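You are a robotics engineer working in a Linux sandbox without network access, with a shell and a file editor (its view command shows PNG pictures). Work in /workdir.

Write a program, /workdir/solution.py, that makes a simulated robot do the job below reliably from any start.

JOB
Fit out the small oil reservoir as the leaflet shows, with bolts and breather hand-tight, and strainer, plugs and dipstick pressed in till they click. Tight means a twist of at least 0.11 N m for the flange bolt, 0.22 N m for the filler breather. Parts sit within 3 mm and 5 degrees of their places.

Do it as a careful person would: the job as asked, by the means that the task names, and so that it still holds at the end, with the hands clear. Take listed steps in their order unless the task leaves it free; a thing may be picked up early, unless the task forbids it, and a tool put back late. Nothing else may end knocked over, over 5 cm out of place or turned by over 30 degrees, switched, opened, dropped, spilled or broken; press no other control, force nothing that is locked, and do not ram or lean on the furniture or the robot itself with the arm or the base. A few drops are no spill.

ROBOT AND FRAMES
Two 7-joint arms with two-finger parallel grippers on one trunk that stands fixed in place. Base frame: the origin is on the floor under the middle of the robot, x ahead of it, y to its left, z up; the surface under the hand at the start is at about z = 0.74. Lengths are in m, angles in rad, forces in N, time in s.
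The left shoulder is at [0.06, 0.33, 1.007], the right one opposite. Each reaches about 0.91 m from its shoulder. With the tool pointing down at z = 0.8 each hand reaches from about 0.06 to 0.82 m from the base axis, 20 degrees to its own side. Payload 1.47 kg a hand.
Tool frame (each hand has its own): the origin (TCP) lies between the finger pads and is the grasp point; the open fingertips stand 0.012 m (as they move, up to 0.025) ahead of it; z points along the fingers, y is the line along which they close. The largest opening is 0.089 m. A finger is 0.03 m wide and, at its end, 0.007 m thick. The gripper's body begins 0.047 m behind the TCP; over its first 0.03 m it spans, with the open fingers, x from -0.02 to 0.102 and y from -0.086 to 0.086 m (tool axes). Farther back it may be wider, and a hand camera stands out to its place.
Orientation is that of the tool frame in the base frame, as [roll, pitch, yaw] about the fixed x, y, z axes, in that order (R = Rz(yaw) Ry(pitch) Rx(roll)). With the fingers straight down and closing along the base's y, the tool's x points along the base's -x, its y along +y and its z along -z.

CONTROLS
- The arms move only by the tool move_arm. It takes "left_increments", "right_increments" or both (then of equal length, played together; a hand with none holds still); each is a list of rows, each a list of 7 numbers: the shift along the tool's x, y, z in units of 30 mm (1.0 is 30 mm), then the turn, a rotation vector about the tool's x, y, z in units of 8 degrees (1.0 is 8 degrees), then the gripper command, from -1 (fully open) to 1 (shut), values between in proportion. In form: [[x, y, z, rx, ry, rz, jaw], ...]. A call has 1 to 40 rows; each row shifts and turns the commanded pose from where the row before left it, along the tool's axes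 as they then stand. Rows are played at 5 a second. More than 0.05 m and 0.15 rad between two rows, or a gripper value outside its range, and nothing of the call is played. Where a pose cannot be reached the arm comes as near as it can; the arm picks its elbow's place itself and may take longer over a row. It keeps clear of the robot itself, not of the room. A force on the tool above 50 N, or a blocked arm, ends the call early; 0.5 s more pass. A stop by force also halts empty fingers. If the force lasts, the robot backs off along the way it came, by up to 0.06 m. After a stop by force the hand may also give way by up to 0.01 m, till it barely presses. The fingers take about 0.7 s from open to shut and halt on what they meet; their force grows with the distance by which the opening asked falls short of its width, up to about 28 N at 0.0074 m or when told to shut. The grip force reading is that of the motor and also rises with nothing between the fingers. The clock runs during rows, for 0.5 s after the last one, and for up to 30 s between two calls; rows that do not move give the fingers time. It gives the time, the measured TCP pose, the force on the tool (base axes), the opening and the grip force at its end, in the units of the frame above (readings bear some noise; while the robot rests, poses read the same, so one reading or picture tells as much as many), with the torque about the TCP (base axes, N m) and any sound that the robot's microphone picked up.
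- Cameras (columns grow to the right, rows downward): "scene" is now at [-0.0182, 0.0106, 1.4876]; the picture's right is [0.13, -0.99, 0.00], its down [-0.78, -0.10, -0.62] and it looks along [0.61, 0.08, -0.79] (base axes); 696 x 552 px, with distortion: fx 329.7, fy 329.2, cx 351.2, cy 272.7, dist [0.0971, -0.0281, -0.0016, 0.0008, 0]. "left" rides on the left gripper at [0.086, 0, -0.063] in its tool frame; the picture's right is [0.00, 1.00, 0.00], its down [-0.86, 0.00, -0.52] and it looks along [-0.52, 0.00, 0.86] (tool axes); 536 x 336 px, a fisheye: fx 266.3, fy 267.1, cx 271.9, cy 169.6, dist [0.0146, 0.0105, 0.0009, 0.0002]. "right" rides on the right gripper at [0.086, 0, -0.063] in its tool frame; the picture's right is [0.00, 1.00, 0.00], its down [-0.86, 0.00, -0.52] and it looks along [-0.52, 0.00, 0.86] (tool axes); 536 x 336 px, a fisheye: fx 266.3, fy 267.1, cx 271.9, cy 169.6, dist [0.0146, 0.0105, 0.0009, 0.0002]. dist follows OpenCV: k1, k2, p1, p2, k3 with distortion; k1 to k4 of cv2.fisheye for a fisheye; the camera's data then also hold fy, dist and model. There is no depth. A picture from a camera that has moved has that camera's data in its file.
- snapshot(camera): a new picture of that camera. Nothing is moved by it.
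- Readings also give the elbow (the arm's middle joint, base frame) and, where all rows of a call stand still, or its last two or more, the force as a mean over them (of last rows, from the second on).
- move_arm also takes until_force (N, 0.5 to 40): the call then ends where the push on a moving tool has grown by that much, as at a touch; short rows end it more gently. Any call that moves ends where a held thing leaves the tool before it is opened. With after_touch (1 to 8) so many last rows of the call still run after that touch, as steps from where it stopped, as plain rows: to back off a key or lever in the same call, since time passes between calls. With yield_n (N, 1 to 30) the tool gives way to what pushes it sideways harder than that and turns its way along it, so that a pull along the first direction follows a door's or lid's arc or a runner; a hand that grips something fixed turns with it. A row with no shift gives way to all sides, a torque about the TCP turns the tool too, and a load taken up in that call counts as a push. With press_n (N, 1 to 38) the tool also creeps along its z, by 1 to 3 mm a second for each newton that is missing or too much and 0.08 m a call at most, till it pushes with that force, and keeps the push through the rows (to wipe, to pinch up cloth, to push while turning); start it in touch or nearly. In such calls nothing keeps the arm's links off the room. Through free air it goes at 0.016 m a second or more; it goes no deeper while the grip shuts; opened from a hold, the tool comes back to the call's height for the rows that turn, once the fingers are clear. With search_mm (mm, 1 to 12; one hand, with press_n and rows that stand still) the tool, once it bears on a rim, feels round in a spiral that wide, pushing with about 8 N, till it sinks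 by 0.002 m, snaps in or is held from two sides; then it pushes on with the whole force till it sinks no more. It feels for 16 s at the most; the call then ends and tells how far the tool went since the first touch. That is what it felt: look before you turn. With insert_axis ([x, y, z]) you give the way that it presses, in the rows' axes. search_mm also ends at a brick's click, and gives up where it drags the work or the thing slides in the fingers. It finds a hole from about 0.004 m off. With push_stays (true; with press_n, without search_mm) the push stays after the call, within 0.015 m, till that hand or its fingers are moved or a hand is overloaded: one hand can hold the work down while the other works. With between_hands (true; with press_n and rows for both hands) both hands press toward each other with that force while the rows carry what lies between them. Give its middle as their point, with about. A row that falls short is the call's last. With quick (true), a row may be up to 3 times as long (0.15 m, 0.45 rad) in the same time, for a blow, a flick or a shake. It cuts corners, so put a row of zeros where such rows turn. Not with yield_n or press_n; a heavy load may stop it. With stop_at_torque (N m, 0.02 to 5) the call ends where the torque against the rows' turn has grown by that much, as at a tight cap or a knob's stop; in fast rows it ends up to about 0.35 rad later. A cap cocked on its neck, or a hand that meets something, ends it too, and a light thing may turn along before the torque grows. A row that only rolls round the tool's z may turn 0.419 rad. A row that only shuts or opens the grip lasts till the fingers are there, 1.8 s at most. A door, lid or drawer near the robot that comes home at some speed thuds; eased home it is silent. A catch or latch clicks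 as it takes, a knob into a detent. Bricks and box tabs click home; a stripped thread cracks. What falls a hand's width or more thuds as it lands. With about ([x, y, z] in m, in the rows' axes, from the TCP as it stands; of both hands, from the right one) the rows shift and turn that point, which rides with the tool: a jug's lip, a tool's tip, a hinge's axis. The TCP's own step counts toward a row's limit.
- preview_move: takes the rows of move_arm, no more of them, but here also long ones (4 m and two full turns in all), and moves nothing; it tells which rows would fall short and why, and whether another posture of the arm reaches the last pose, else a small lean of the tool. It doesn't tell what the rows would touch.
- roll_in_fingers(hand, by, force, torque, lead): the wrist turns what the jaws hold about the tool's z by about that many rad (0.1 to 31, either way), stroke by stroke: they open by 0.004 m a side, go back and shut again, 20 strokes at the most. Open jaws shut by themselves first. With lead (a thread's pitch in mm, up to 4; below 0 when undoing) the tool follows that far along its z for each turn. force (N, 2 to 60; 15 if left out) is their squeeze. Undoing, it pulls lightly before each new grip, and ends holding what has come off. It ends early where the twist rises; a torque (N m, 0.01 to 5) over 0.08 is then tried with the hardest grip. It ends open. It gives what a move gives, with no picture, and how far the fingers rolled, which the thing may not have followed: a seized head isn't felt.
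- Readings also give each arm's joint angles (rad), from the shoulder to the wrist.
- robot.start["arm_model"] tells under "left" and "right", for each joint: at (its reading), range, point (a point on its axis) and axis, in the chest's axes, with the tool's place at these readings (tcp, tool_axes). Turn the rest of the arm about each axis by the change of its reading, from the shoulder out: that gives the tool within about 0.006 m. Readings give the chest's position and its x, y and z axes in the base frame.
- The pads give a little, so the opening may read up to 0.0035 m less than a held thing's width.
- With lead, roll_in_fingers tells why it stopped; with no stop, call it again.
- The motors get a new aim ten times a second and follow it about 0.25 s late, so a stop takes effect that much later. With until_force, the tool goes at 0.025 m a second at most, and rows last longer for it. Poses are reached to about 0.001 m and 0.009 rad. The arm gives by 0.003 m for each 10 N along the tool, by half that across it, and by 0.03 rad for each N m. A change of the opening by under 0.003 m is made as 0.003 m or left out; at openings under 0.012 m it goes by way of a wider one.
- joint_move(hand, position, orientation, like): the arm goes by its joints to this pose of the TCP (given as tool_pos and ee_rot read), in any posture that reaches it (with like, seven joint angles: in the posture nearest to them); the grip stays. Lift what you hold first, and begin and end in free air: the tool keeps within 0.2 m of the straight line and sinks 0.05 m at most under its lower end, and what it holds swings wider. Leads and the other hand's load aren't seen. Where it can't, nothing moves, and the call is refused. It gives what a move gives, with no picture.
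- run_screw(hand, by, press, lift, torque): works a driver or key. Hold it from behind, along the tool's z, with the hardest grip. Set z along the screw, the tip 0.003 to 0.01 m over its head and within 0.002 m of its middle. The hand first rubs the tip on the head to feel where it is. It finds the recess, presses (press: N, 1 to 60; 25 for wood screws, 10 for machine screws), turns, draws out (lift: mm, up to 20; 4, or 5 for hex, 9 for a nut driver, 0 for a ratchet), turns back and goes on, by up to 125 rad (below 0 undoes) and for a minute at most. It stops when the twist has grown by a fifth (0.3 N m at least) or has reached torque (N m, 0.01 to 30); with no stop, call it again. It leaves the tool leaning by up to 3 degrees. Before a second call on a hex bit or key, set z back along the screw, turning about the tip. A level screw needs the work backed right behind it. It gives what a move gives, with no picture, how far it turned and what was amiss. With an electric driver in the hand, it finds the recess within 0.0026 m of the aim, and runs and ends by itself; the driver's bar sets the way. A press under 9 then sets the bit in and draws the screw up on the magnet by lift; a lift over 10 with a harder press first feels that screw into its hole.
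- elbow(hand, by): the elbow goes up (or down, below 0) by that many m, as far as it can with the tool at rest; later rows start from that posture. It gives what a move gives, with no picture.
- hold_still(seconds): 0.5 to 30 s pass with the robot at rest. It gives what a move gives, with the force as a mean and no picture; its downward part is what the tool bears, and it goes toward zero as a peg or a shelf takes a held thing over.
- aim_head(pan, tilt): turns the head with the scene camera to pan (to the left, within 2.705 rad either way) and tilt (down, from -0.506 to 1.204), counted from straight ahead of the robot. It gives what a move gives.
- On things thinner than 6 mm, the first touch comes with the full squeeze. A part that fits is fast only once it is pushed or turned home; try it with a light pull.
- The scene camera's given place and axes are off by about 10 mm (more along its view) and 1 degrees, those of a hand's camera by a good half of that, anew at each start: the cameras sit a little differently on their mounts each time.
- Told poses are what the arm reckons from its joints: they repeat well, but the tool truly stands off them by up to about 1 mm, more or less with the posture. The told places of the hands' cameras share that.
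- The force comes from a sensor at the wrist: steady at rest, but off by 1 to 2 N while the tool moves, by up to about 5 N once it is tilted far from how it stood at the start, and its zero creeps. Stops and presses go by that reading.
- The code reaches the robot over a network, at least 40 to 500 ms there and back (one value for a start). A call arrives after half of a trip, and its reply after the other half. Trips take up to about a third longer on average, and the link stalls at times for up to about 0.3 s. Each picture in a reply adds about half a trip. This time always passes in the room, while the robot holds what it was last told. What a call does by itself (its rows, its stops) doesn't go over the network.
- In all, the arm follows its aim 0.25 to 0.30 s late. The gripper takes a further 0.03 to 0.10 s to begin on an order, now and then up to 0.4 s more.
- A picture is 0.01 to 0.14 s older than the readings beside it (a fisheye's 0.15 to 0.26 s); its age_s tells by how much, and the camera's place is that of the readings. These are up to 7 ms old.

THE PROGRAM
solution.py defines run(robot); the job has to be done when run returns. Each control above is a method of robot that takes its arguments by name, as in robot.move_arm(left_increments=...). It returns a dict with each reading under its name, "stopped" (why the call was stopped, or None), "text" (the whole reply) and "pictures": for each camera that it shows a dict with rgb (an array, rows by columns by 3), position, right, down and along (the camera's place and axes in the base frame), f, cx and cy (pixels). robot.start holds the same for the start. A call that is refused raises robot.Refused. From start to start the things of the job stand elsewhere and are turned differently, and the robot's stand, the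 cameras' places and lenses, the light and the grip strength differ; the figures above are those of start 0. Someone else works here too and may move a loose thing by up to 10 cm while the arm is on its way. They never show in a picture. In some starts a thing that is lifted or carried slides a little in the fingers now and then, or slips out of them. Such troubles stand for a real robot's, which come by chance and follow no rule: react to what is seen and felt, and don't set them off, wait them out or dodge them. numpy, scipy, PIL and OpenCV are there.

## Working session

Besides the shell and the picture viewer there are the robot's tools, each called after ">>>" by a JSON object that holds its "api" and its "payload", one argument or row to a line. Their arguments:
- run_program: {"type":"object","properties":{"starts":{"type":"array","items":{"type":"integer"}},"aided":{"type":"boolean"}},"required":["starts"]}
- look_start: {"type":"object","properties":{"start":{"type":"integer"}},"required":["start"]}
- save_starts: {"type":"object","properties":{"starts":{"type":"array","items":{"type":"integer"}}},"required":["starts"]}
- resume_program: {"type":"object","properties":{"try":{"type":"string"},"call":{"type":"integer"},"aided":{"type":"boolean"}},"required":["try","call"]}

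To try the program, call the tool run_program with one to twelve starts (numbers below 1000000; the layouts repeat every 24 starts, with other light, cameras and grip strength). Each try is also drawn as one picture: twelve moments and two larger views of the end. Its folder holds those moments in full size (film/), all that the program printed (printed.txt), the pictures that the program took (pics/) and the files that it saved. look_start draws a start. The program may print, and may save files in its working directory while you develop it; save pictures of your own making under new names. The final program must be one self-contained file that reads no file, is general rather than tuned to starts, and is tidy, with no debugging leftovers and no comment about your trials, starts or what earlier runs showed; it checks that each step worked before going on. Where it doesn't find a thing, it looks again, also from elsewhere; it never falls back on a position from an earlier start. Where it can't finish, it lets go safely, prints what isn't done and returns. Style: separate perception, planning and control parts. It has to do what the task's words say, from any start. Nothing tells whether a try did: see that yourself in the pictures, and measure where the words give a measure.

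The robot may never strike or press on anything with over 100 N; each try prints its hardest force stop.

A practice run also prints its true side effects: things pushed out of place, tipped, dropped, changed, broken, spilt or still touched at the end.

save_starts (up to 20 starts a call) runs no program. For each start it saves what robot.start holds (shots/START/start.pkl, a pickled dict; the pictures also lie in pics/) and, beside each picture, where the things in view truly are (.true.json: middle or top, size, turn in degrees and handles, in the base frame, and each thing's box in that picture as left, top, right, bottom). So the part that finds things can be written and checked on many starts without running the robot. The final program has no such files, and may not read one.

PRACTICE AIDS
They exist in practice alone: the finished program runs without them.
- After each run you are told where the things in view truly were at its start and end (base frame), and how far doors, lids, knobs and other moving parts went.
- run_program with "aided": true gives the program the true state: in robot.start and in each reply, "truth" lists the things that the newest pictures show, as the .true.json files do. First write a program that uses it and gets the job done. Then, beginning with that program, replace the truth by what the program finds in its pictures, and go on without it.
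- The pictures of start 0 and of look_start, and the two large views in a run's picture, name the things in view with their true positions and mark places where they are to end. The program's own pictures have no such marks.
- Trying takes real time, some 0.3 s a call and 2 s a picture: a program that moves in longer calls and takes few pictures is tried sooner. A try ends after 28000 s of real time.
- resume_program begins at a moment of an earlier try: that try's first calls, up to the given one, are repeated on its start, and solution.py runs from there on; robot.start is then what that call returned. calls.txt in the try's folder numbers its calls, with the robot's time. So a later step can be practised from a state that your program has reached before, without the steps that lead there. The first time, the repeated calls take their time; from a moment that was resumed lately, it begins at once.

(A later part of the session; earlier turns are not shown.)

```bash
cd /workdir; cat src/a_geometry.py src/b_shapes.py
```

```text
"""Fit out the oil reservoir: strainer, gasket, cover, bolts, screen, breather, plugs, dipstick.

The file has five parts: geometry, the known shapes, perception, planning, control, and then
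the job that ties them together. Lengths are in m and angles in rad.
"""
from contextlib import suppress
from copy import copy
from dataclasses import dataclass, field, replace
from functools import cached_property, lru_cache
from itertools import islice

import cv2
import numpy as np
from scipy import ndimage
from scipy.optimize import least_squares, linear_sum_assignment
from scipy.spatial import KDTree
from scipy.spatial.transform import Rotation

MM = 0.001
DEG = np.pi / 180
UP = np.array([0.0, 0.0, 1.0])


class Trouble(Exception):
    """A step did not go as planned; whoever catches this looks again and retries."""


# ======================================================================================
# Geometry
# ======================================================================================

def unit(v):
    return v / np.maximum(np.linalg.norm(v, axis=-1, keepdims=True), 1e-12)


def wrap(angle, period=2 * np.pi):
    return (angle + period / 2) % period - period / 2


def bearing(v):
    return np.arctan2(v[..., 1], v[..., 0])


def level(angle):
    """The level unit vector with this bearing."""
    return np.stack([np.cos(angle), np.sin(angle), np.zeros_like(angle)], -1)


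def turn(rotvec):
    return Rotation.from_rotvec(rotvec).as_matrix()


def rotvec_of(matrix):
    return Rotation.from_matrix(matrix).as_rotvec()


def about_z(angle):
    return turn(np.multiply.outer(angle, UP))


def grid(*axes):
    """All combinations of the given values, one to a row."""
    return np.stack(np.meshgrid(*axes, indexing="ij"), -1).reshape(-1, len(axes))


def span(low, high, step):
    """Evenly spaced values from low to high, at most step apart."""
    return np.linspace(low, high, int(np.ceil((high - low) / step - 1e-9)) + 1)


@dataclass(frozen=True, eq=False)
class Frame:
    """A rigid placement: where the origin is and how the axes (columns) point."""
    at: np.ndarray
    axes: np.ndarray = field(default_factory=lambda: np.eye(3))

    def out(self, points):
        return points @ self.axes.T + self.at

    def into(self, points):
        return (points - self.at) @ self.axes

    def __matmul__(self, other):
        return Frame(self.out(other.at), self.axes @ other.axes)

    def inverse(self):
        return Frame(-self.at @ self.axes, self.axes.T)

    def moved(self, shift, rotvec=(0, 0, 0)):
        return Frame(self.at + shift, turn(rotvec) @ self.axes)

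    @property
    def axis(self):
        return self.axes[:, 2]

    @property
    def tilt(self):
        return np.arccos(np.clip(self.axes[2, 2], -1, 1))

    @property
    def yaw(self):
        return bearing(self.axes[:, 0])


# A tool pose is [x, y, z, heading, lean]. The jaws always close along a level line. The heading
# is the bearing of the camera's side of the hand; with a lean above 0 the fingers point that way.

def tool_axes(poses):
    poses = np.asarray(poses)
    ahead, lean = level(poses[..., 3]), poses[..., 4, None]
    x = ahead * np.cos(lean) + UP * np.sin(lean)
    z = ahead * np.sin(lean) - UP * np.cos(lean)
    return np.stack([x, np.cross(z, x), z], -1)


def tool_frame(pose):
    return Frame(np.array(pose[:3], float), tool_axes(pose))


def pose_of(frame):
    heading = bearing(frame.axes[:, 1]) + np.pi / 2
    return np.r_[frame.at, wrap(heading), np.arctan2(frame.axis @ level(heading), -frame.axis[2])]


def poses_holding(local, targets, headings, leans):
    """Tool poses that put the points `local` (tool axes) at `targets`."""
    poses = np.zeros((len(headings), 5))
    poses[:, 3], poses[:, 4] = headings, leans
    poses[:, :3] = targets - (tool_axes(poses) @ np.asarray(local)[..., None])[..., 0]
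    return poses


def raised(poses, height):
    return poses + np.multiply.outer(height, [0, 0, 1, 0, 0])


class Solid:
    """A convex body between two level outlines; a round one has no upright edges."""

    def __init__(self, bottom, top, round_=False):
        self.bottom, self.top, self.round = bottom, top, round_
        self.corners = np.vstack([bottom, top])
        sides = unit(np.cross(np.roll(bottom, -1, 0) - bottom, top - bottom))
        self.normals = np.vstack([sides, UP, -UP])
        self.offsets = np.r_[(sides * bottom).sum(1), top[0, 2], -bottom[0, 2]]

    def hides(self, points, eye):
        """Which points this body hides from the eye."""
        closing = unit(eye - points) @ self.normals.T
        with np.errstate(divide="ignore", invalid="ignore"):
            meets = (self.offsets - points @ self.normals.T) / closing
        enters = np.where(closing < 0, meets, 0).max(1).clip(0)
        leaves = np.where(closing >= 0, meets, np.inf).min(1)
        return leaves - enters > 0.5 * MM

    def edges(self):
        """Its edges as (starts, ends) of straight pieces."""
        rims = [(rim, np.roll(rim, -1, 0)) for rim in (self.bottom, self.top)]
        return rims if self.round else rims + [(self.bottom, self.top)]

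    def faces(self):
        """The outlines of its faces, with points enough to be drawn through a fisheye."""
        sides = np.stack([self.bottom, np.roll(self.bottom, -1, 0), np.roll(self.top, -1, 0), self.top], 1)
        steps = np.arange(0, 1, 1 if self.round else 1 / 8)[:, None]
        return [(corners[:, :, None] + steps * (np.roll(corners, -1, 1) - corners)[:, :, None]).reshape(len(corners), -1, 3)
                for corners in (sides, np.array([self.bottom, self.top]))]

    def flanks(self, eye):
        """The two lines at which a round body's side turns away from the eye."""
        low, high = self.bottom.mean(0), self.top.mean(0)
        r_low, r_high = np.linalg.norm(self.bottom[0] - low), np.linalg.norm(self.top[0] - high)
        r_eye = r_low + (r_high - r_low) * (eye[2] - low[2]) / (high[2] - low[2])
        cosine = r_eye / max(np.linalg.norm((eye - low)[:2]), 1e-9)
        if abs(cosine) >= 1:
            return np.zeros((0, 3)), np.zeros((0, 3))
        outward = level(bearing(eye - low) + np.arccos(cosine) * np.array([-1, 1]))
        return low + r_low * outward, high + r_high * outward


def ring(radius, z, x=0, y=0, count=None):
    """A level outline; all arguments in mm."""
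    count = count or int(np.clip(radius * 3, 20, 60))
    return (level(np.arange(count) * 2 * np.pi / count) * radius + [x, y, z]) * MM


def drum(radius, z0, z1, x=0, y=0, top_radius=None):
    bottom = ring(radius, z0, x, y)
    return Solid(bottom, ring(top_radius or radius, z1, x, y, len(bottom)), round_=True)


def hexagon(across_flats, z0, z1):
    """A hexagonal prism with two of its flats facing along y."""
    return Solid(*(ring(across_flats / np.sqrt(3), z, count=6) for z in (z0, z1)))


def block(x0, x1, y0, y1, z0, z1):
    return Solid(*(np.array([[x0, y0, z], [x1, y0, z], [x1, y1, z], [x0, y1, z]]) * MM for z in (z0, z1)))


def sample_lines(starts, ends, step):
    """Points along straight pieces, with each point's direction and the length it stands for."""
    lengths = np.linalg.norm(ends - starts, axis=1)
    counts = np.maximum(1, np.round(lengths / step)).astype(int)
    line = np.repeat(np.arange(len(starts)), counts)
    along = (np.arange(len(line)) - np.repeat(np.cumsum(counts) - counts, counts) + 0.5) / counts[line]
    return (starts[line] + along[:, None] * (ends - starts)[line], unit(ends - starts)[line],
            (lengths / counts)[line])


class Shape:
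    """Solids, with further outlines (holes, rings) on their faces. z is the axis, upward as fitted."""

    def __init__(self, solids, marks=(), drawn=None, step=2 * MM):
        self.solids, self.step = solids, step
        self.drawn = solids if drawn is None else drawn
        lines = [edge for solid in self.drawn for edge in solid.edges()]
        lines += [(mark, np.roll(mark, -1, 0)) for mark in marks]
        self.samples = sample_lines(*(np.vstack(ends) for ends in zip(*lines)), step)
        self.corners = np.vstack([solid.corners for solid in solids])
        self.radius = np.linalg.norm(self.corners, axis=1).max()

    def hides(self, points, eye):
        return np.any([solid.hides(points, eye) for solid in self.solids], 0)

    def outline(self, eye):
        """Points, directions and lengths of the edges that show from the eye (own axes)."""
        samples = self.samples
        flanks = [solid.flanks(eye) for solid in self.drawn if solid.round]
        if flanks:
            extra = sample_lines(*(np.vstack(ends) for ends in zip(*flanks)), self.step)
            samples = [np.concatenate(pair) for pair in zip(samples, extra)]
        shown = ~self.hides(samples[0], eye)
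        return [values[shown] for values in samples]



# ======================================================================================
# The known shapes (their measures in mm)
# ======================================================================================

BOLT_HOLES = [(50.8, 46.8), (-50.8, -46.8), (50.8, -46.8), (-50.8, 46.8)]    # crosswise
DOWELS = [(55, 0), (-55, 0)]
BLUE_PORT, RED_PORT, DIPSTICK_PORT = (43.8, -103.8), (-43.8, -103.8), (0, 103.7)
BENCH_BELOW_FLANGE = 136 * MM

# The reservoir's origin is the middle of its flange's face. It is bolted to the bench.
BENCH_TOP = block(-250, 440, -600, 600, -137, -136).top
FLANGE = block(-66, 66, -62, 62, -5, 0)
PORTS = [drum(14.2, -5, 7.3, *BLUE_PORT), drum(11.8, -5, 7.3, *RED_PORT), drum(10.5, -5, 10.4, *DIPSTICK_PORT)]
FEET = [solid for x in (-77.5, 77.5) for y in (-148, 148)
        for solid in (block(x - 13, x + 13, y - 13, y + 13, -136, -132), drum(9, -132, -124, x, y))]
TANK = Shape(
    [FLANGE, *PORTS, *FEET, *(drum(3, 0, 13.4, *at) for at in DOWELS), block(-88, 88, -135, 135, -136, -5),
     block(-99, -88, -12, 12, -136, -105), block(-26, 26, 135, 148, -100, -35)],
    drawn=[],
    marks=[FLANGE.top, ring(42, 0), *(ring(5.1, 0, *at) for at in BOLT_HOLES), *(port.top for port in PORTS),
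           ring(9.7, 7.3, *BLUE_PORT), ring(7.2, 7.3, *RED_PORT), ring(7.9, 10.4, *DIPSTICK_PORT),
           ring(20.3, -4.9, *BLUE_PORT), ring(17.9, -4.9, *RED_PORT)], step=3 * MM)


@dataclass(frozen=True, eq=False)
class Grip:
    """A stretch of a thing, along its axis, that the pads may close on."""
    middle: np.ndarray
    length: float
    width: float
    spins: tuple = ()       # the thing's turns, from the hand's heading, at which it fits the pads; none if round


def stretch(z0, z1, width, spins=(), x=0):
    return Grip(np.array([x, 0, (z0 + z1) / 2]) * MM, (z1 - z0) * MM, width * MM, tuple(spins))


@dataclass(frozen=True, eq=False)
class Kind:
    """A sort of loose thing. Its origin is half way up its axis."""
    name: str
    shape: Shape
    tint: tuple                         # how its colour differs from the bench's, see View.tints
    painted: slice = field(default_factory=lambda: slice(None))     # the solids that have this colour
    period: float = 0                   # the turn about its axis after which it looks the same; 0 if round
    tilts: tuple = (0,)                 # of its axis, in the ways that it can rest
    lift: float = 0                     # how high it stands on its own support
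    grips: tuple = ()                   # by which it is fitted
    low_grips: tuple = ()               # by which it is handed over when it does not stand upright

    @cached_property
    def half_height(self):
        return self.shape.corners[:, 2].max()

    @cached_property
    def paint(self):
        return np.vstack([solid.corners for solid in self.shape.solids[self.painted]])

    @cached_property
    def anchor(self):
        """The middle of its painted part."""
        return (self.paint.min(0) + self.paint.max(0)) / 2

    @cached_property
    def radius(self):
        """Of its painted part, round its axis."""
        return np.linalg.norm((self.paint - self.anchor)[:, :2], axis=1).max()

    @cached_property
    def swatches(self):
        """Points at which its colour is sure to show."""
        points = Shape(self.shape.solids[self.painted], step=self.shape.step).samples[0]
        return points + unit(self.anchor - points) * (2.5 * MM + 0.05 * self.radius)


def plate_holes(z):
    return [*(ring(5.5, z, *at) for at in BOLT_HOLES), *(ring(3.6, z, *at) for at in DOWELS)]


def plug(name, tint, shank, collar, knob):
    return Kind(name, Shape([drum(shank, -12, -2.3), drum(collar, -2.3, 0), drum(knob, 0, 12)]), tint,
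                tilts=(0, 97.6 * DEG, np.pi), grips=(stretch(0, 12, 2 * knob),), low_grips=(stretch(-12, -2.3, 2 * shank),))


def leaflet_slice(z0, z1):
    """A layer of the leaflet, which leans back on its prop."""
    return Solid(*(block(-210, 210, -96.5 + 0.504 * (z + 132.5), 96.5, z, z + 1).bottom for z in (z0, z1)))


STEEL = (-0.34, 0.09)
FLATS = np.arange(6) * 60 * DEG
STRAINER = Kind(
    "strainer", Shape([drum(21, -40, -22), drum(20.3, -22, 18), drum(21, 18, 23.5), hexagon(22, 23.5, 40)],
                      [ring(10, -40)], step=3 * MM),
    STEEL, period=60 * DEG, tilts=(0, 90 * DEG, np.pi),
    grips=(stretch(23.5, 40, 22, FLATS),), low_grips=(stretch(-19, 13, 42, FLATS),))
GASKET = Kind(
    "gasket", Shape([block(-66, 66, -62, 62, -1.5, 1.5)], [ring(42, 1.5), *plate_holes(1.5)], step=4 * MM),
    (0.26, 0.03), period=np.pi, lift=14 * MM,
    grips=tuple(stretch(-4, 1.5, 26.8, (-90 * DEG, 90 * DEG), x) for x in (-52.6, 52.6)))
COVER = Kind(
    "cover", Shape([block(-66, 66, -62, 62, -13, -10), drum(16.5, -10, 13)],
                   [ring(12, 13), ring(27, -9), *plate_holes(-10)], step=4 * MM),
    STEEL, slice(1), np.pi, grips=(stretch(-6, 13, 33),))
BOLT = Kind(
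    "bolt", Shape([drum(3.3, -11.75, -8, top_radius=5), drum(5, -8, -0.25), drum(10.5, -0.25, 1.75),
                   hexagon(17, 1.75, 11.75)]),
    STEEL, slice(2, 4), 60 * DEG, (0, 101 * DEG, np.pi),
    grips=(stretch(1.75, 11.75, 17, FLATS),), low_grips=(stretch(-9, -0.25, 10, FLATS),))
SCREEN = Kind(
    "screen", Shape([drum(10, -18, 10.5), drum(15.5, 10.5, 18)], [ring(10, 18)]),
    (0.6, -0.41), tilts=(0, 79 * DEG, np.pi), grips=(stretch(10.5, 18, 31),), low_grips=(stretch(-18, 6, 20),))
BREATHER = Kind(
    "breather", Shape([drum(24, -23, -2.3), hexagon(45.6, -2.3, 13), drum(21, 13, 19), drum(21, 19, 23, top_radius=18)],
                      [ring(14, 23)], step=3 * MM),
    STEEL, slice(1, 4), 60 * DEG, (0, 90 * DEG, np.pi),
    grips=(stretch(-2.3, 13, 45.6, FLATS),), low_grips=(stretch(-23, -6, 48, FLATS),))
BLUE_PLUG = plug("blue plug", (-1.35, 0.26), 9.2, 13.8, 12.2)
RED_PLUG = plug("red plug", (0.95, 1.1), 6.5, 11.3, 9.7)
DIPSTICK = Kind(
    "dipstick", Shape([drum(2.5, -56, 22), drum(7.5, 22, 32), drum(11, 32, 35), drum(10, 35, 50),
                       drum(12, 50, 54.5), drum(12, 54.5, 56, top_radius=10.7)]),
    (0.93, -0.9), slice(2, 6), tilts=(0, 87 * DEG), lift=12 * MM,
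    grips=(stretch(44, 55, 24),), low_grips=(stretch(22, 32, 15),))
STAND = Kind("dipstick stand", Shape([drum(29, -50, -40), drum(10.5, -40, 50)], step=3 * MM), STEEL, slice(1))
HOLDER = Kind("holder", Shape([block(-90, 90, -46, 46, -11, 11)],
                              [*(ring(6, 11, x, -22) for x in (-66, -22, 22, 66)), ring(8.3, 11, -44, 24),
                               ring(10.8, 11, 22, 24)], step=5 * MM), (0.085, -0.012), period=2 * np.pi)
REST = Kind("gasket rest", Shape([block(-72, 72, 26, 40, -7, 7), block(-72, 72, -40, -26, -7, 7),
                                  block(-9, 9, -26, 26, -7, -2)]), HOLDER.tint)
LEAFLET = Kind("leaflet", Shape([block(-210, 210, -95, -50, -132.5, -132), *map(leaflet_slice, *np.add.outer(
    [0, 26.5], np.arange(-132.5, 132, 26.5)))], drawn=[], step=10 * MM, marks=[np.array(
        [[-210, -96.5, -132.5], [210, -96.5, -132.5], [210, 37, 132.5], [-210, 37, 132.5]]) * MM]),
    STEEL, slice(1), 2 * np.pi)


@dataclass(frozen=True, eq=False)
class Seat:
    """Where a part goes, in the reservoir's axes. Heights are those of the part over its home."""
    kind: Kind
    home: np.ndarray
    bears: float            # at this height it first bears, once it has found its way in
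    clear: float            # at this height it is clear of everything beneath it
    max_lean: float         # of the hand that brings it
    well: float = 0         # how far the fingers may dip below the flange's face
    keyed: bool = False     # it goes on square with the flange
    on_cover: bool = False
    clicks: bool = False
    tight: float = 0        # the twist (N m) that it has to be screwed to

    @property
    def thread(self):
        """The turn that screws it home."""
        return 2 * np.pi * self.bears / THREAD_LEAD


def seat(kind, x, y, z, bears, clear, max_lean, well=0, **fastening):
    return Seat(kind, np.array([x, y, z]) * MM, bears * MM, clear * MM, max_lean * DEG, well * MM, **fastening)


THREAD_LEAD = 1.5 * MM
LEAFLET_STEPS = [
    [seat(STRAINER, 0, 0, -44, 4, 98, 12, well=24, clicks=True)],
    [seat(GASKET, 0, 0, 1.5, 4, 14, 6, well=8, keyed=True)],
    [seat(COVER, 0, 0, 16, 0, 11, 25, keyed=True)],
    [seat(BOLT, *hole, 6, 5, 12, 30, on_cover=True, tight=0.11) for hole in BOLT_HOLES],
    [seat(SCREEN, 0, 0, 19, 0, 28, 35, on_cover=True)],
    [seat(BREATHER, 0, 0, 40, 4, 20, 30, on_cover=True, tight=0.22)],
    [seat(BLUE_PLUG, *BLUE_PORT, 10, 9, 9.5, 20, clicks=True), seat(RED_PLUG, *RED_PORT, 10, 9, 9.5, 20, clicks=True)],
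    [seat(DIPSTICK, *DIPSTICK_PORT, -22, 1, 89, 45, clicks=True)]]

# The gripper, in its tool frame.
OPENING = 88.7 * MM
CAMERA_AT = np.array([0.086, 0.0, -0.063])
CAMERA_DIP = 31.2 * DEG


def fingertip(gap):
    """How far the fingertips stand ahead of the TCP at this opening."""
    return np.sqrt(0.055 ** 2 - (gap / 2 - 0.0089) ** 2) - 0.02984


@lru_cache(maxsize=None)
def fingers(gap_mm):
    """The fingers and their linkage, as the hand's camera sees them."""
    inner, tip, outer = gap_mm / 2, fingertip(gap_mm * MM) / MM, 51 + 0.4 * gap_mm
    pieces = [(15, inner, inner + 7.5, tip - 10, tip), (15, inner, inner + 13, tip - 32, tip - 10),
              (17, inner, inner + 26, -47, tip - 32), (9, inner, outer, -75, tip - 52)]
    return Shape([block(-x, x, *sorted((side * y0, side * y1)), z0, z1)
                  for x, y0, y1, z0, z1 in pieces for side in (-1, 1)], step=0.1)


def skin(solids, step):
    """Points all over the faces of these blocks."""
    points = []
    for solid in solids:
        low, high = solid.corners.min(0), solid.corners.max(0)
        cloud = grid(*(span(a, b, step) for a, b in zip(low, high)))
        points.append(cloud[(np.isclose(cloud, low) | np.isclose(cloud, high)).any(1)])
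    return np.vstack(points)


def palm(z, half_x, half_y, squareness):
    """A cross-section of the gripper's body: a rectangle with rounded corners."""
    rays = level(np.arange(24) * 15 * DEG) * [half_x, half_y, 0]
    return (rays / np.linalg.norm(rays[:, :2] / [half_x, half_y], squareness, axis=1)[:, None] + [0, 0, z]) * MM


# The palm and wrist, the box on the palm's back, and the camera on its bracket.
HAND_BODY = np.vstack([
    palm(-47, 13, 26, 5), *(palm(z, *size, 5) for z, *size in np.linspace([-47, 26, 52], [-152, 37, 47], 9)),
    *(palm(z, 50, 50, 2) for z in span(-300, -165, 20)),
    skin([block(-56, -30, -17, 17, -117, -78), block(64, 105, -14, 14, -100, -55), block(35, 64, -6, 6, -130, -88)], 14 * MM)])


@lru_cache(maxsize=None)
def hand_cloud(gap_mm):
    pieces = fingers(gap_mm).solids
    return np.vstack([skin(pieces[:4], 7.5 * MM), skin(pieces[4:], 14 * MM), HAND_BODY])
```

```bash
cd /workdir; cat src/c_perception.py
```

```text
# ======================================================================================
# Perception
# ======================================================================================

CHANCE_EDGE = 0.25      # an outline with less support than this speaks against a placement
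CLIPPED = 248           # the level from which a colour channel may be overexposed


class View:
    """One picture, with the camera's place and the things that stand in the camera's way."""
    BINS = 8

    def __init__(self, picture, tool=None, gap=OPENING, mount=np.zeros(6), bench_tint=(0, 0)):
        self.rgb, self.lens, self.tool, self.bench_tint = picture["rgb"], picture, tool, bench_tint
        axes = np.c_[picture["right"], picture["down"], picture["along"]]
        self.told = Frame(np.array(picture["position"], float), Rotation.from_matrix(axes).as_matrix())
        self.fingers = [] if tool is None else [(fingers(round(gap / MM)), tool)]
        self.size = np.array(self.rgb.shape[1::-1])
        self.image = cv2.GaussianBlur(np.log(self.rgb.astype(np.float32) + 24), (0, 0), 0.6)
        self.likenesses = {}
        self.tank = None        # where this view alone shows the reservoir
        self.mount(mount)

    def mount(self, error):
        """Correct the camera's told place by a shift and a turn in its own axes."""
        self.camera = self.told @ Frame(error[:3], turn(error[3:]))
        self.silhouettes = {}

    def project(self, points):
        x, y, z = np.moveaxis(self.camera.into(points), -1, 0)
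        k = self.lens["dist"]
        if len(k) == 4:
            off_axis = np.hypot(x, y) + 1e-12
            angle = np.arctan2(off_axis, z)
            scale = angle * np.polyval([*k[::-1], 1], angle ** 2) / off_axis
            u, v = x * scale, y * scale
        else:
            x, y = np.clip([x, y] / np.maximum(z, 1e-3), -1.6, 1.6)
            r2 = x * x + y * y
            scale = 1 + r2 * (k[0] + r2 * (k[1] + r2 * k[4]))
            u = x * scale + 2 * k[2] * x * y + k[3] * (r2 + 2 * x * x)
            v = y * scale + 2 * k[3] * x * y + k[2] * (r2 + 2 * y * y)
        return np.stack([self.lens["f"] * u + self.lens["cx"], self.lens["fy"] * v + self.lens["cy"]], -1)

    def in_picture(self, pixels, border=4):
        centred = np.abs(pixels - (self.size - 1) / 2)
        return (centred < self.size / 2 - border).all(-1) & (centred.sum(-1) < self.size.sum() / 2 - 45)

    def silhouette(self, shape, frame):
        """The pixels that this thing covers."""
        if (shape, frame) not in self.silhouettes:
            mask = np.zeros(self.size[::-1], np.uint8)
            for faces in (frame.out(faces) for solid in shape.solids for faces in solid.faces()):
                ahead = (self.camera.into(faces)[..., 2] > 0).any(1)
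                for face in np.round(self.project(faces[ahead]).clip(-4000, 4000)).astype(np.int32):
                    cv2.fillPoly(mask, [face], 1)
            self.silhouettes[shape, frame] = mask
        return self.silhouettes[shape, frame]

    def shows(self, points, screens=()):
        """The points' pixels, and which are in plain view; `screens` are (shape, frame) pairs."""
        pixels = self.project(points)
        shown = self.in_picture(pixels)
        u, v = np.where(shown[:, None], pixels + 0.5, 0).astype(int).T
        for shape, frame in [*self.fingers, *screens]:
            behind = shown & (self.silhouette(shape, frame)[v, u] > 0)
            if behind.any():
                shown[behind] = ~shape.hides(frame.into(points[behind]), frame.into(self.camera.at))
        return pixels, shown

    def sample(self, image, pixels):
        pixels = pixels.astype(np.float32)
        return cv2.remap(image, pixels[..., 0], pixels[..., 1], cv2.INTER_LINEAR, borderMode=cv2.BORDER_REPLICATE)

    @cached_property
    def tints(self):
        """Each pixel's colour regardless of brightness: red against blue, and both against green.

        Where glare on the wood overexposes green or red, they are made up from the other channels.
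        """
        red, green, blue = np.moveaxis(cv2.GaussianBlur(np.log(self.rgb.astype(np.float32) + 8), (0, 0), 0.7), 2, 0)
        red_lead, green_lead = np.float32([[0.5, 0.5], [0.5, -0.5]]) @ np.float32(self.bench_tint)
        top = np.log(CLIPPED + 8)
        green = np.where((green > top) & (blue < top - 0.1), np.maximum(green, blue + green_lead), green)
        red = np.where(red > top, np.maximum(red, green + red_lead + 0.65 * (green - blue - green_lead)), red)
        return np.dstack([red - blue, red + blue - 2 * green])

    def likeness(self, tint):
        """How much each pixel differs from the bench in the way of this tint, from 0 to 1."""
        if tint not in self.likenesses:
            axes = np.array([tint, [-tint[1], tint[0]]]) / np.dot(tint, tint)
            along, across = np.moveaxis((self.tints - self.bench_tint) @ axes.T, 2, 0)
            self.likenesses[tint] = np.float32((along / 0.8).clip(0, 1) * (3 - along).clip(0, 1)
                                               * np.exp(-(across / (0.12 + 0.25 * along.clip(0))) ** 2))
        return self.likenesses[tint]

    @cached_property
    def edges(self):
        """For each of BINS directions, how clear an edge across it is at each pixel (0 to 1)."""
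        gx, gy = (cv2.Sobel(self.image, -1, *order, scale=1 / 8) for order in ((1, 0), (0, 1)))
        slopes = [np.sqrt(((np.cos(a) * gx + np.sin(a) * gy) ** 2).mean(2), dtype=np.float32)
                  for a in np.arange(self.BINS) * np.pi / self.BINS]
        clear = [np.maximum(slope - 0.9 * slopes[i - self.BINS // 2] - 0.008, 0) for i, slope in enumerate(slopes)]
        return np.array([cv2.GaussianBlur(c / (c + 0.025), (0, 0), 0.7) for c in clear])


@dataclass
class Trace:
    """A shape's outline as it should show in one view."""
    points: np.ndarray      # base frame
    pixels: np.ndarray
    normals: np.ndarray     # in the picture, across the edge
    lengths: np.ndarray     # pixels of edge that each point stands for
    slopes: np.ndarray      # pixels for each metre of shift, (n, 2, 3)


def trace(view, shape, frame, screens=()):
    points, directions, lengths = shape.outline(frame.into(view.camera.at))
    points, directions = frame.out(points), directions @ frame.axes.T
    pixels, shown = view.shows(points, screens)
    points, directions, lengths, pixels = points[shown], directions[shown], lengths[shown], pixels[shown]
    slopes = (view.project(points[:, None] + 1e-5 * np.eye(3)) - pixels[:, None]).transpose(0, 2, 1) / 1e-5
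    along = (slopes @ directions[..., None])[..., 0]
    return Trace(points, pixels, unit(along[:, ::-1] * [1, -1]), lengths * np.linalg.norm(along, axis=1), slopes)


def edge_support(view, outline, shifts=np.zeros((1, 3))):
    """For each shift of the shape, the pixels of its outline that lie on a clear edge."""
    moved = outline.pixels[..., None] + outline.slopes @ shifts.T
    u, v = (np.clip(moved[:, i] + 0.5, 0, view.size[i] - 1).astype(np.int32) for i in (0, 1))
    bins = np.round(bearing(outline.normals) * view.BINS / np.pi).astype(int) % view.BINS
    return outline.lengths @ view.edges[bins[:, None], v, u]


def share_seen(views, shape, frame, screens=()):
    """How much of the shape's outline the pictures bear out, from 0 to 1."""
    outlines = [trace(view, shape, frame, screens) for view in views]
    return (sum(edge_support(view, outline)[0] for view, outline in zip(views, outlines))
            / max(sum(outline.lengths.sum() for outline in outlines), 20))


def search(views, shape, frames, shifts, screens=()):
    """The best score and placement among these frames, each tried at all these small shifts."""
    scores = np.zeros((len(frames), len(shifts)))
    for i, frame in enumerate(frames):
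        for view in views:
            outline = trace(view, shape, frame, screens)
            scores[i] += edge_support(view, outline, shifts) - CHANCE_EDGE * outline.lengths.sum()
    i, j = np.unravel_index(scores.argmax(), scores.shape)
    return scores[i, j], frames[i].moved(shifts[j])


def edge_offsets(view, outline, reach):
    """How far the picture's edge lies from each outline point, and how much to trust that."""
    steps = np.arange(-reach - 1, reach + 1.01, 0.5)
    across = outline.pixels[:, None] + steps[:, None] * outline.normals[:, None]
    along = (outline.normals[:, ::-1] * [1, -1])[:, None]
    profile = sum(view.sample(view.image, across + k * along) for k in (-1, 0, 1)) / 3
    slope = np.sqrt(((profile[:, 2:] - profile[:, :-2]) ** 2).mean(2))
    before, here, after, steps = slope[:, :-2], slope[:, 1:-1], slope[:, 2:], steps[2:-2]
    merit = np.where((here >= before) & (here >= after), here / (here + 0.05), 0)
    pick = (merit / (1 + 0.5 * (steps / reach) ** 2)).argmax(1)
    before, here, after, merit = (a[np.arange(len(pick)), pick] for a in (before, here, after, merit))
    offsets = steps[pick] + 0.25 * (before - after) / np.minimum(before - 2 * here + after, -1e-6)
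    return offsets, np.where(here > 0.015, merit, 0) * np.minimum(outline.lengths, 3)


def fit(views, shape, frame, freedoms, screens=(), reaches=(3, 2.5, 2, 1.5, 1.5)):
    """Move the shape onto the pictures' edges.

    Each row of `freedoms` is a shift and a turn (base axes) that it is about as likely to be off by.
    """
    total = np.zeros(len(freedoms))
    for reach in reaches:
        rows, offsets, weights = [], [], []
        for view in views:
            outline = trace(view, shape, frame, screens)
            if len(outline.points) > 5:
                pull = (outline.normals[:, None] @ outline.slopes)[:, 0]
                rows.append(np.c_[pull, np.cross(outline.points - frame.at, pull)] @ freedoms.T)
                found = edge_offsets(view, outline, reach)
                offsets.append(found[0])
                weights.append(found[1])
        if not rows:
            break
        rows, offsets, weights = np.vstack(rows), np.concatenate(offsets), np.concatenate(weights)
        step = np.zeros(len(freedoms))
        for _ in range(4):
            trust = 0.3 * weights / (1 + ((offsets - rows @ step) / (0.4 * reach)) ** 2)
            step = np.linalg.solve((rows.T * trust) @ rows + np.eye(len(step)), rows.T @ (trust * offsets) - total)
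        total += step
        frame = frame.moved(*np.split(step @ freedoms, 2))
    return frame


def find_tank(view, bench):
    """The reservoir's rough place in the scene picture: a bright flange round a dark opening."""
    step = 2 * MM
    x, y = np.meshgrid(span(-0.08, 0.08, step), span(-0.13, 0.13, step), indexing="ij")
    pattern = np.where((np.abs(x) < 0.066) & (np.abs(y) < 0.062), 1.0, 0.3) * (np.hypot(x, y) > 0.042)
    xs, ys = span(0.2, 0.95, step), span(-0.5, 0.5, step)
    plane = grid(xs, ys, [bench + BENCH_BELOW_FLANGE]).reshape(len(xs), len(ys), 3)
    blue = view.sample(view.rgb[..., 2].astype(np.float32), view.project(plane))
    match = cv2.matchTemplate(blue, pattern.astype(np.float32), cv2.TM_CCOEFF_NORMED)
    i, j = np.unravel_index(np.argmax(match), match.shape)
    return Frame(plane[i + len(x) // 2, j + x.shape[1] // 2]), match[i, j]


def tank_in_view(view, guess, reach):
    """The reservoir's place as this one view alone shows it, and the share of its edges found."""
    tiles, ray = grid(*[span(-reach, reach, 0.02)] * 2, [0]), unit(guess.at - view.camera.at)
    frames = [guess.moved(tile, UP * yaw * DEG) for tile in tiles for yaw in span(-6, 6, 2)]
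    shifts = grid(*[span(-0.011, 0.011, 2 * MM)] * 2, span(-0.016, 0.016, 4 * MM)) @ np.array([[1, 0, 0], [0, 1, 0], ray])
    frame = search([view], TANK, frames, shifts)[1]
    frame = fit([view], TANK, frame, np.diag([0.01] * 3 + [0.002, 0.002, 0.02]), reaches=(6, 5, 4))
    frame = fit([view], TANK, frame, np.diag([0.01] * 3 + [0.02] * 3))
    return frame, share_seen([view], TANK, frame)


def calibrate(views, guess, height_doubt):
    """The camera's mounting error and the reservoir's place that best explain these views of it."""
    points = TANK.samples[0][::8]
    seen = [view.project(view.tank.out(points)) for view in views]
    doubts = np.array([0.005] * 3 + [0.012] * 3 + [0.05, 0.05, height_doubt, 0.2])
    views = [copy(view) for view in views]

    def misfit(x):
        tank = Frame(guess.at + x[6:9], about_z(x[9]))
        for view in views:
            view.mount(x[:6])
        errors = [(view.project(tank.out(points)) - pixels).ravel() for view, pixels in zip(views, seen)]
        return np.r_[np.concatenate(errors) * 0.4, x / doubts]

    best = least_squares(misfit, np.zeros(10), x_scale=1e-3).x
    return best[:6], Frame(guess.at + best[6:9], about_z(best[9]))
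```

```bash
cd /workdir; cat src/d_finding.py
```

```text
def bench_tint(views, tank):
    """The colour of the bench round the reservoir, as this camera shows it."""
    points = tank.out(grid(span(-0.22, 0.22, 0.01), span(-0.45, 0.45, 0.01), [-BENCH_BELOW_FLANGE]))
    colours = []
    for view in views:
        pixels, shown = view.shows(points, [(TANK, tank)])
        colours.append(view.sample(view.rgb, pixels[None])[0, shown])
    colours = np.vstack(colours)
    red, green, blue = np.log(colours[colours.max(1) <= max(CLIPPED, np.percentile(colours.max(1), 5))] + 8.0).T
    return np.median([red - blue, red + blue - 2 * green], 1)


def resting(kind, tilts, step):
    """The frames in which the thing can rest with these tilts, its anchor over the origin."""
    def angles(period):
        return span(0, period, step)[:-1] if period else [0]

    frames = []
    for tilt in tilts:
        for azimuth, spin in grid(angles(2 * np.pi if np.sin(tilt) > 0.01 else 0), angles(kind.period)):
            axes = about_z(azimuth) @ turn([0, tilt, 0]) @ about_z(spin)
            height = -(kind.shape.corners @ axes[2]).min() + (0 if tilt else kind.lift)
            frames.append(Frame(np.r_[-(axes @ kind.anchor)[:2], height], axes))
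    return frames


class BenchMap:
    """Views laid together on level planes, to find things on the bench by their colours."""
    CELL, COARSE = 2 * MM, 4

    def __init__(self, views, outline):
        self.views, self.low = views, outline.min(0)[:2]
        self.size = self.COARSE * np.ceil(np.ptp(outline, axis=0)[:2] / self.CELL / self.COARSE).astype(int)
        self.coarse = [low + self.CELL * (np.arange(0, size, self.COARSE) + (self.COARSE - 1) / 2)
                       for low, size in zip(self.low, self.size)]
        rim = sample_lines(outline, np.roll(outline, -1, 0), 0.01)[0]
        self.beyond = [cv2.fillPoly(np.ones(view.size[::-1], np.uint8), [np.int32(view.project(rim).clip(-4000, 4000))], 0)
                       for view in views]

    def place(self, cells):
        return self.low + self.CELL * np.asarray(cells)

    def fuse(self, images, z, screens):
        """The weighted mean of one image for each view on this plane, and where it is known."""
        points = grid(*self.coarse, [z]).reshape(*(self.size // self.COARSE), 3)
        total = weight = 0
        for view, image, beyond in zip(self.views, images, self.beyond):
            covered = np.max([beyond, *(view.silhouette(*screen) for screen in [*view.fingers, *screens])], 0)
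            pixels, rays = view.project(points), view.camera.at - points
            trust = view.in_picture(pixels) * (0.3 * rays[..., 2].clip(0) / (rays ** 2).sum(2)) ** 3
            u, v, trust = cv2.split(cv2.resize(np.dstack([pixels, trust]).astype(np.float32), self.size[::-1]))
            trust = trust * (cv2.remap(cv2.dilate(covered, np.ones((4, 4))), u, v, cv2.INTER_NEAREST, borderValue=1) == 0)
            total, weight = total + trust * cv2.remap(image, u, v, cv2.INTER_LINEAR), weight + trust
        return total / (weight + 1e-9), (weight > 0.06).astype(np.float32)

    def stencil(self, kind, frame):
        """The thing's painted part from above, and a band round it."""
        reach = int(np.linalg.norm(frame.out(kind.paint)[:, :2], axis=1).max() / self.CELL) + 8
        inside = np.zeros((2 * reach + 1,) * 2, np.float32)
        for solid in kind.shape.solids[kind.painted]:
            cells = np.round(frame.out(solid.corners)[:, 1::-1] / self.CELL + reach).astype(np.int32)
            cv2.fillConvexPoly(inside, cv2.convexHull(cells), 1)
        apart = ndimage.distance_transform_edt(inside == 0)
        return inside, np.float32((apart > 1.5) & (apart < 6))

    def spot(self, kind, z, screens, count):
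        """The likeliest frames of the thing on a top at this height."""
        images = [view.likeness(kind.tint) for view in self.views]
        frames, scores, planes = resting(kind, kind.tilts, min(60 * DEG, 9 * MM / kind.radius)), [], {}
        for frame in frames:
            height = round((frame.out(kind.anchor)[2] + frame.out(kind.paint)[:, 2].max()) / 2 / 0.004) * 0.004
            if height not in planes:
                like, known = self.fuse(images, z + height, screens)
                planes[height] = like * known, known
            inside, band = self.stencil(kind, frame)
            means = [cv2.filter2D(planes[height][0], -1, part, borderType=cv2.BORDER_CONSTANT)
                     / np.maximum(cv2.filter2D(planes[height][1], -1, part, borderType=cv2.BORDER_CONSTANT), least * part.sum())
                     for part, least in ((inside, 0.75), (band, 0.3))]
            scores.append(means[0] - means[1])
        best, which = np.max(scores, 0), np.argmax(scores, 0)
        found = []
        while len(found) < count and best.max() > 0.2:
            cell = np.unravel_index(best.argmax(), best.shape)
            found.append(frames[which[cell]].moved(np.r_[self.place(cell), z]))
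            cv2.circle(best, (int(cell[1]), int(cell[0])), int(1.5 * min(kind.radius, 0.06) / self.CELL), 0, -1)
        return found


@dataclass
class Sighting:
    """A thing's place, with how well its colour and its edges bear that out (0 to 1)."""
    frame: Frame
    colour: float
    edges: float

    @property
    def score(self):
        return (self.colour + 2 * self.edges) / 3


def sighting(kind, views, frame, screens):
    colours = []
    for view in views:
        pixels, shown = view.shows(frame.out(kind.swatches), screens)
        colours += [*view.sample(view.likeness(kind.tint), pixels[None])[0, shown]]
    return Sighting(frame, sum(colours) / max(len(colours), 10), share_seen(views, kind.shape, frame, screens))


def best_views(kind, views, frame, screens, count):
    """The views that show the thing largest."""
    sizes = np.array([view.shows(frame.out(kind.swatches), screens)[1].mean() / np.linalg.norm(view.camera.at - frame.at)
                      for view in views])
    return [views[i] for i in np.argsort(-sizes)[:count] if sizes[i] > 0.3 * sizes.max()]


def refine(kind, views, frame, screens):
    """Fit a resting thing closely. One that stands on an end is kept plumb."""
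    lean = 0.06 if np.sin(frame.tilt) > 0.01 else 0
    return fit(views, kind.shape, frame, np.diag([2 * MM, 2 * MM, 1 * MM, lean, lean, 0.06]), screens)


def merit(views, shape, frame, screens):
    return search(views, shape, [frame], np.zeros((1, 3)), screens)[0]


def best_fit(kind, views, frames, reach, lifts, screens):
    """The best fit of the thing from these starting frames, shifted sideways by up to `reach` and up by `lifts`."""
    pixel = min(np.linalg.norm(view.camera.at - frames[0].at) / view.lens["f"] for view in views)
    shifts = grid(*[span(-reach, reach, max(1.6 * pixel, reach / 10))] * 2, lifts)
    tries = sorted((search(views, kind.shape, [frame], shifts, screens) for frame in frames), key=lambda found: -found[0])
    rivals = {round(frame.tilt / (25 * DEG)): frame for _, frame in tries[::-1]}
    fits = [refine(kind, views, frame, screens) for frame in {*rivals.values(), *(frame for _, frame in tries[:3])}]
    return max(fits, key=lambda frame: merit(views, kind.shape, frame, screens))


def recognise(kind, views, rough, z, screens, lifts=(0,), tilts=None):
    """Find out how a thing rests on a top at height z, or `lifts` over it, near its rough place."""
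    if len(kind.tilts) > 1:
        spot = np.r_[rough.out(kind.anchor)[:2], z]
        frames = [frame.moved(spot) for frame in resting(kind, tilts or kind.tilts, 20 * DEG)]
        return sighting(kind, views, best_fit(kind, views, frames, 8 * MM, lifts, screens), screens)
    for reach in (max(kind.radius / 5, 8 * MM), 8 * MM):
        yaws = np.add.outer(span(-reach, reach, 2 * MM) / kind.radius, np.arange(0, kind.period - 0.1, np.pi / 2))
        middle = np.r_[rough.out(kind.anchor)[:2], z + kind.lift + kind.half_height + kind.anchor[2]]
        frames = [Frame(middle, about_z(rough.yaw + yaw)) @ Frame(-kind.anchor) for yaw in yaws.ravel()]
        rough = best_fit(kind, views, frames or [rough], reach, lifts, screens)
    return sighting(kind, views, rough, screens)


def fit_in_hand(kind, view, held, screens):
    """Where the held thing is in the tool's axes, allowing for a slide downward, and the share of its edges seen."""
    across, still = view.tool.axes[:, 1], np.zeros(3)
    along = np.cross(across, UP)
    shifts = grid(span(-2 * MM, 10 * MM, 0.5 * MM), [-3 * MM, 0, 3 * MM] if kind.radius > 0.05 else [0]) @ np.array([-UP, along])
    frame = search([view], kind.shape, [view.tool @ held], shifts, screens)[1]
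    freedoms = np.array([[*along * 0.7 * MM, *still], [*across * 0.5 * MM, *still], [*UP * 3 * MM, *still],
                         [*still, *across * 0.01], [*still, *frame.axis * 0.06]])
    frame = fit([view], kind.shape, frame, freedoms, screens)
    return view.tool.inverse() @ frame, share_seen([view], kind.shape, frame, screens)


@dataclass(eq=False)
class Thing:
    kind: Kind
    frame: Frame = None     # where it was last known to be
    known: bool = False     # whether it is still taken to be there
    seat: Seat = None       # on which it has been put
    done: bool = False      # whether it has been made fast there and checked
    turned: float = 0       # how far it has been screwed in
    setbacks: int = 0       # how often a trip with it has failed
    doubts: int = 0         # how often a passing look has missed it


class Scene:
    """What is known of the bench and of the things on it."""
    SEEN, SURE, GONE = 0.40, 0.45, 0.33     # scores of a sighting

    def __init__(self, tank):
        self.tank, self.mistakes = tank, []
        self.things = [Thing(kind) for kind in (LEAFLET, GASKET, COVER, HOLDER, STAND, DIPSTICK, STRAINER, BREATHER,
                                                SCREEN, BLUE_PLUG, RED_PLUG, BOLT, BOLT, BOLT, BOLT)]
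        self.rest = []

    @property
    def z(self):
        return self.tank.at[2] - BENCH_BELOW_FLANGE

    @property
    def outline(self):
        return self.tank.out(BENCH_TOP)

    def all(self, kind):
        return [thing for thing in self.things if thing.kind is kind]

    def solids(self, *leaving_out):
        """The shape and frame of everything whose place is known."""
        return [(TANK, self.tank), *self.rest,
                *((thing.kind.shape, thing.frame) for thing in self.things if thing.known and thing not in leaving_out)]

    def find(self, views, things):
        """Look for these things in these views."""
        chart = BenchMap(views, self.outline)
        for kind in dict.fromkeys(thing.kind for thing in things):
            wanted, screens = [thing for thing in things if thing.kind is kind], self.solids()
            spots = chart.spot(kind, self.z, screens, len(wanted) + 2)
            if kind is DIPSTICK:
                spots += [stand.frame for stand in self.all(STAND) if stand.known]
            showing = [best_views(kind, views, spot, screens, 3) for spot in spots]
            seen = [recognise(kind, some, spot, self.z, screens) for spot, some in zip(spots, showing) if some]
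            for found in sorted(seen, key=lambda found: -self.credit(kind, found)):
                taken = any(other.known and np.linalg.norm(other.frame.at - found.frame.at) < 1.5 * kind.radius
                            for other in self.all(kind))
                if wanted and not taken and self.credit(kind, found) > self.SEEN:
                    self.record(wanted.pop(), found.frame)

    def credit(self, kind, found):
        """A sighting's score, less something for each time that a close look there found nothing."""
        return found.score - 0.1 * sum(kind is other and np.linalg.norm(at - found.frame.at) < 0.01
                                       for other, at in self.mistakes)

    def record(self, thing, frame):
        thing.frame, thing.known = frame, True
        if thing.kind is GASKET and not self.rest:
            self.rest = [(REST.shape, Frame(np.r_[frame.at[:2], self.z + REST.half_height], frame.axes))]

    def measure(self, thing, views):
        """Find the thing exactly in close views of it. Tells whether it is there."""
        kind, screens = thing.kind, self.solids(thing)
        below = thing.frame.out(kind.shape.corners)[:, 2].min()
        top = below if below > self.z + 0.04 else self.z
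        lifts = span(-kind.lift, 0 if kind.lift else 24 * MM, 3 * MM)
        found = recognise(kind, views, thing.frame, top, screens, lifts)
        if kind.low_grips and (found.score < 0.52 or found.frame.tilt > 10 * DEG):
            propped = recognise(kind, views, thing.frame, top, screens, lifts[:3], tuple(span(20, 160, 20) * DEG))
            found = max(found, propped, key=lambda one: one.score - 0.02 * (one is propped))
        thing.frame, thing.known = found.frame, found.score > self.SURE
        if not thing.known:
            self.mistakes.append((kind, thing.frame.at))
        return thing.known

    def sight_seat(self, view, tank, seat, hiding):
        """The reservoir's frame, corrected by what this view shows round the seat."""
        cover = self.all(COVER)[0]
        if seat.on_cover:
            shape, local, screens = COVER.shape, Frame(cover.seat.home), self.solids(cover)
        else:
            shape, local, screens = TANK, Frame(np.zeros(3)), self.solids()[1:]
        frame = fit([view], shape, tank @ local, np.diag([1.5 * MM, 1.5 * MM, 0, 0, 0, 0.008]), screens + hiding)
        return frame @ local.inverse()

    def misfit(self, thing, views):
        """How far from home, and how tilted, these views show a part on its seat; infinite if it is not there."""
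        kind, screens = thing.kind, self.solids(thing)
        frame = search(views, kind.shape, [thing.frame], np.outer(span(-1 * MM, 12 * MM, 1 * MM), UP), screens)[1]
        frame = fit(views, kind.shape, frame, np.diag([0.5 * MM, 0.5 * MM, 2 * MM, 0.03, 0.03, 0.03]), screens)
        if share_seen(views, kind.shape, frame, screens) < CHANCE_EDGE:
            return np.inf, np.inf
        return np.linalg.norm(frame.at - thing.frame.at), frame.tilt

    def notice_changes(self, views, target):
        """Forget the places of the target's neighbours that are no longer there. Tells whether there were any."""
        gone = []
        for thing in self.things:
            if not thing.known or thing.seat or thing is target or thing.kind is LEAFLET or thing.doubts > 1:
                continue
            screens, points = self.solids(thing), thing.frame.out(thing.kind.swatches)
            showing = [view for view in views if view.shows(points, screens)[1].mean() > 0.6
                       and np.linalg.norm(view.camera.at - thing.frame.at) < 0.3]
            if showing:
                frame = refine(thing.kind, showing, thing.frame, screens)
                if sighting(thing.kind, showing, frame, screens).score < self.GONE:
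                    gone.append(thing)
        for thing in gone:
            thing.known, thing.doubts = False, thing.doubts + 1
        return bool(gone)
```

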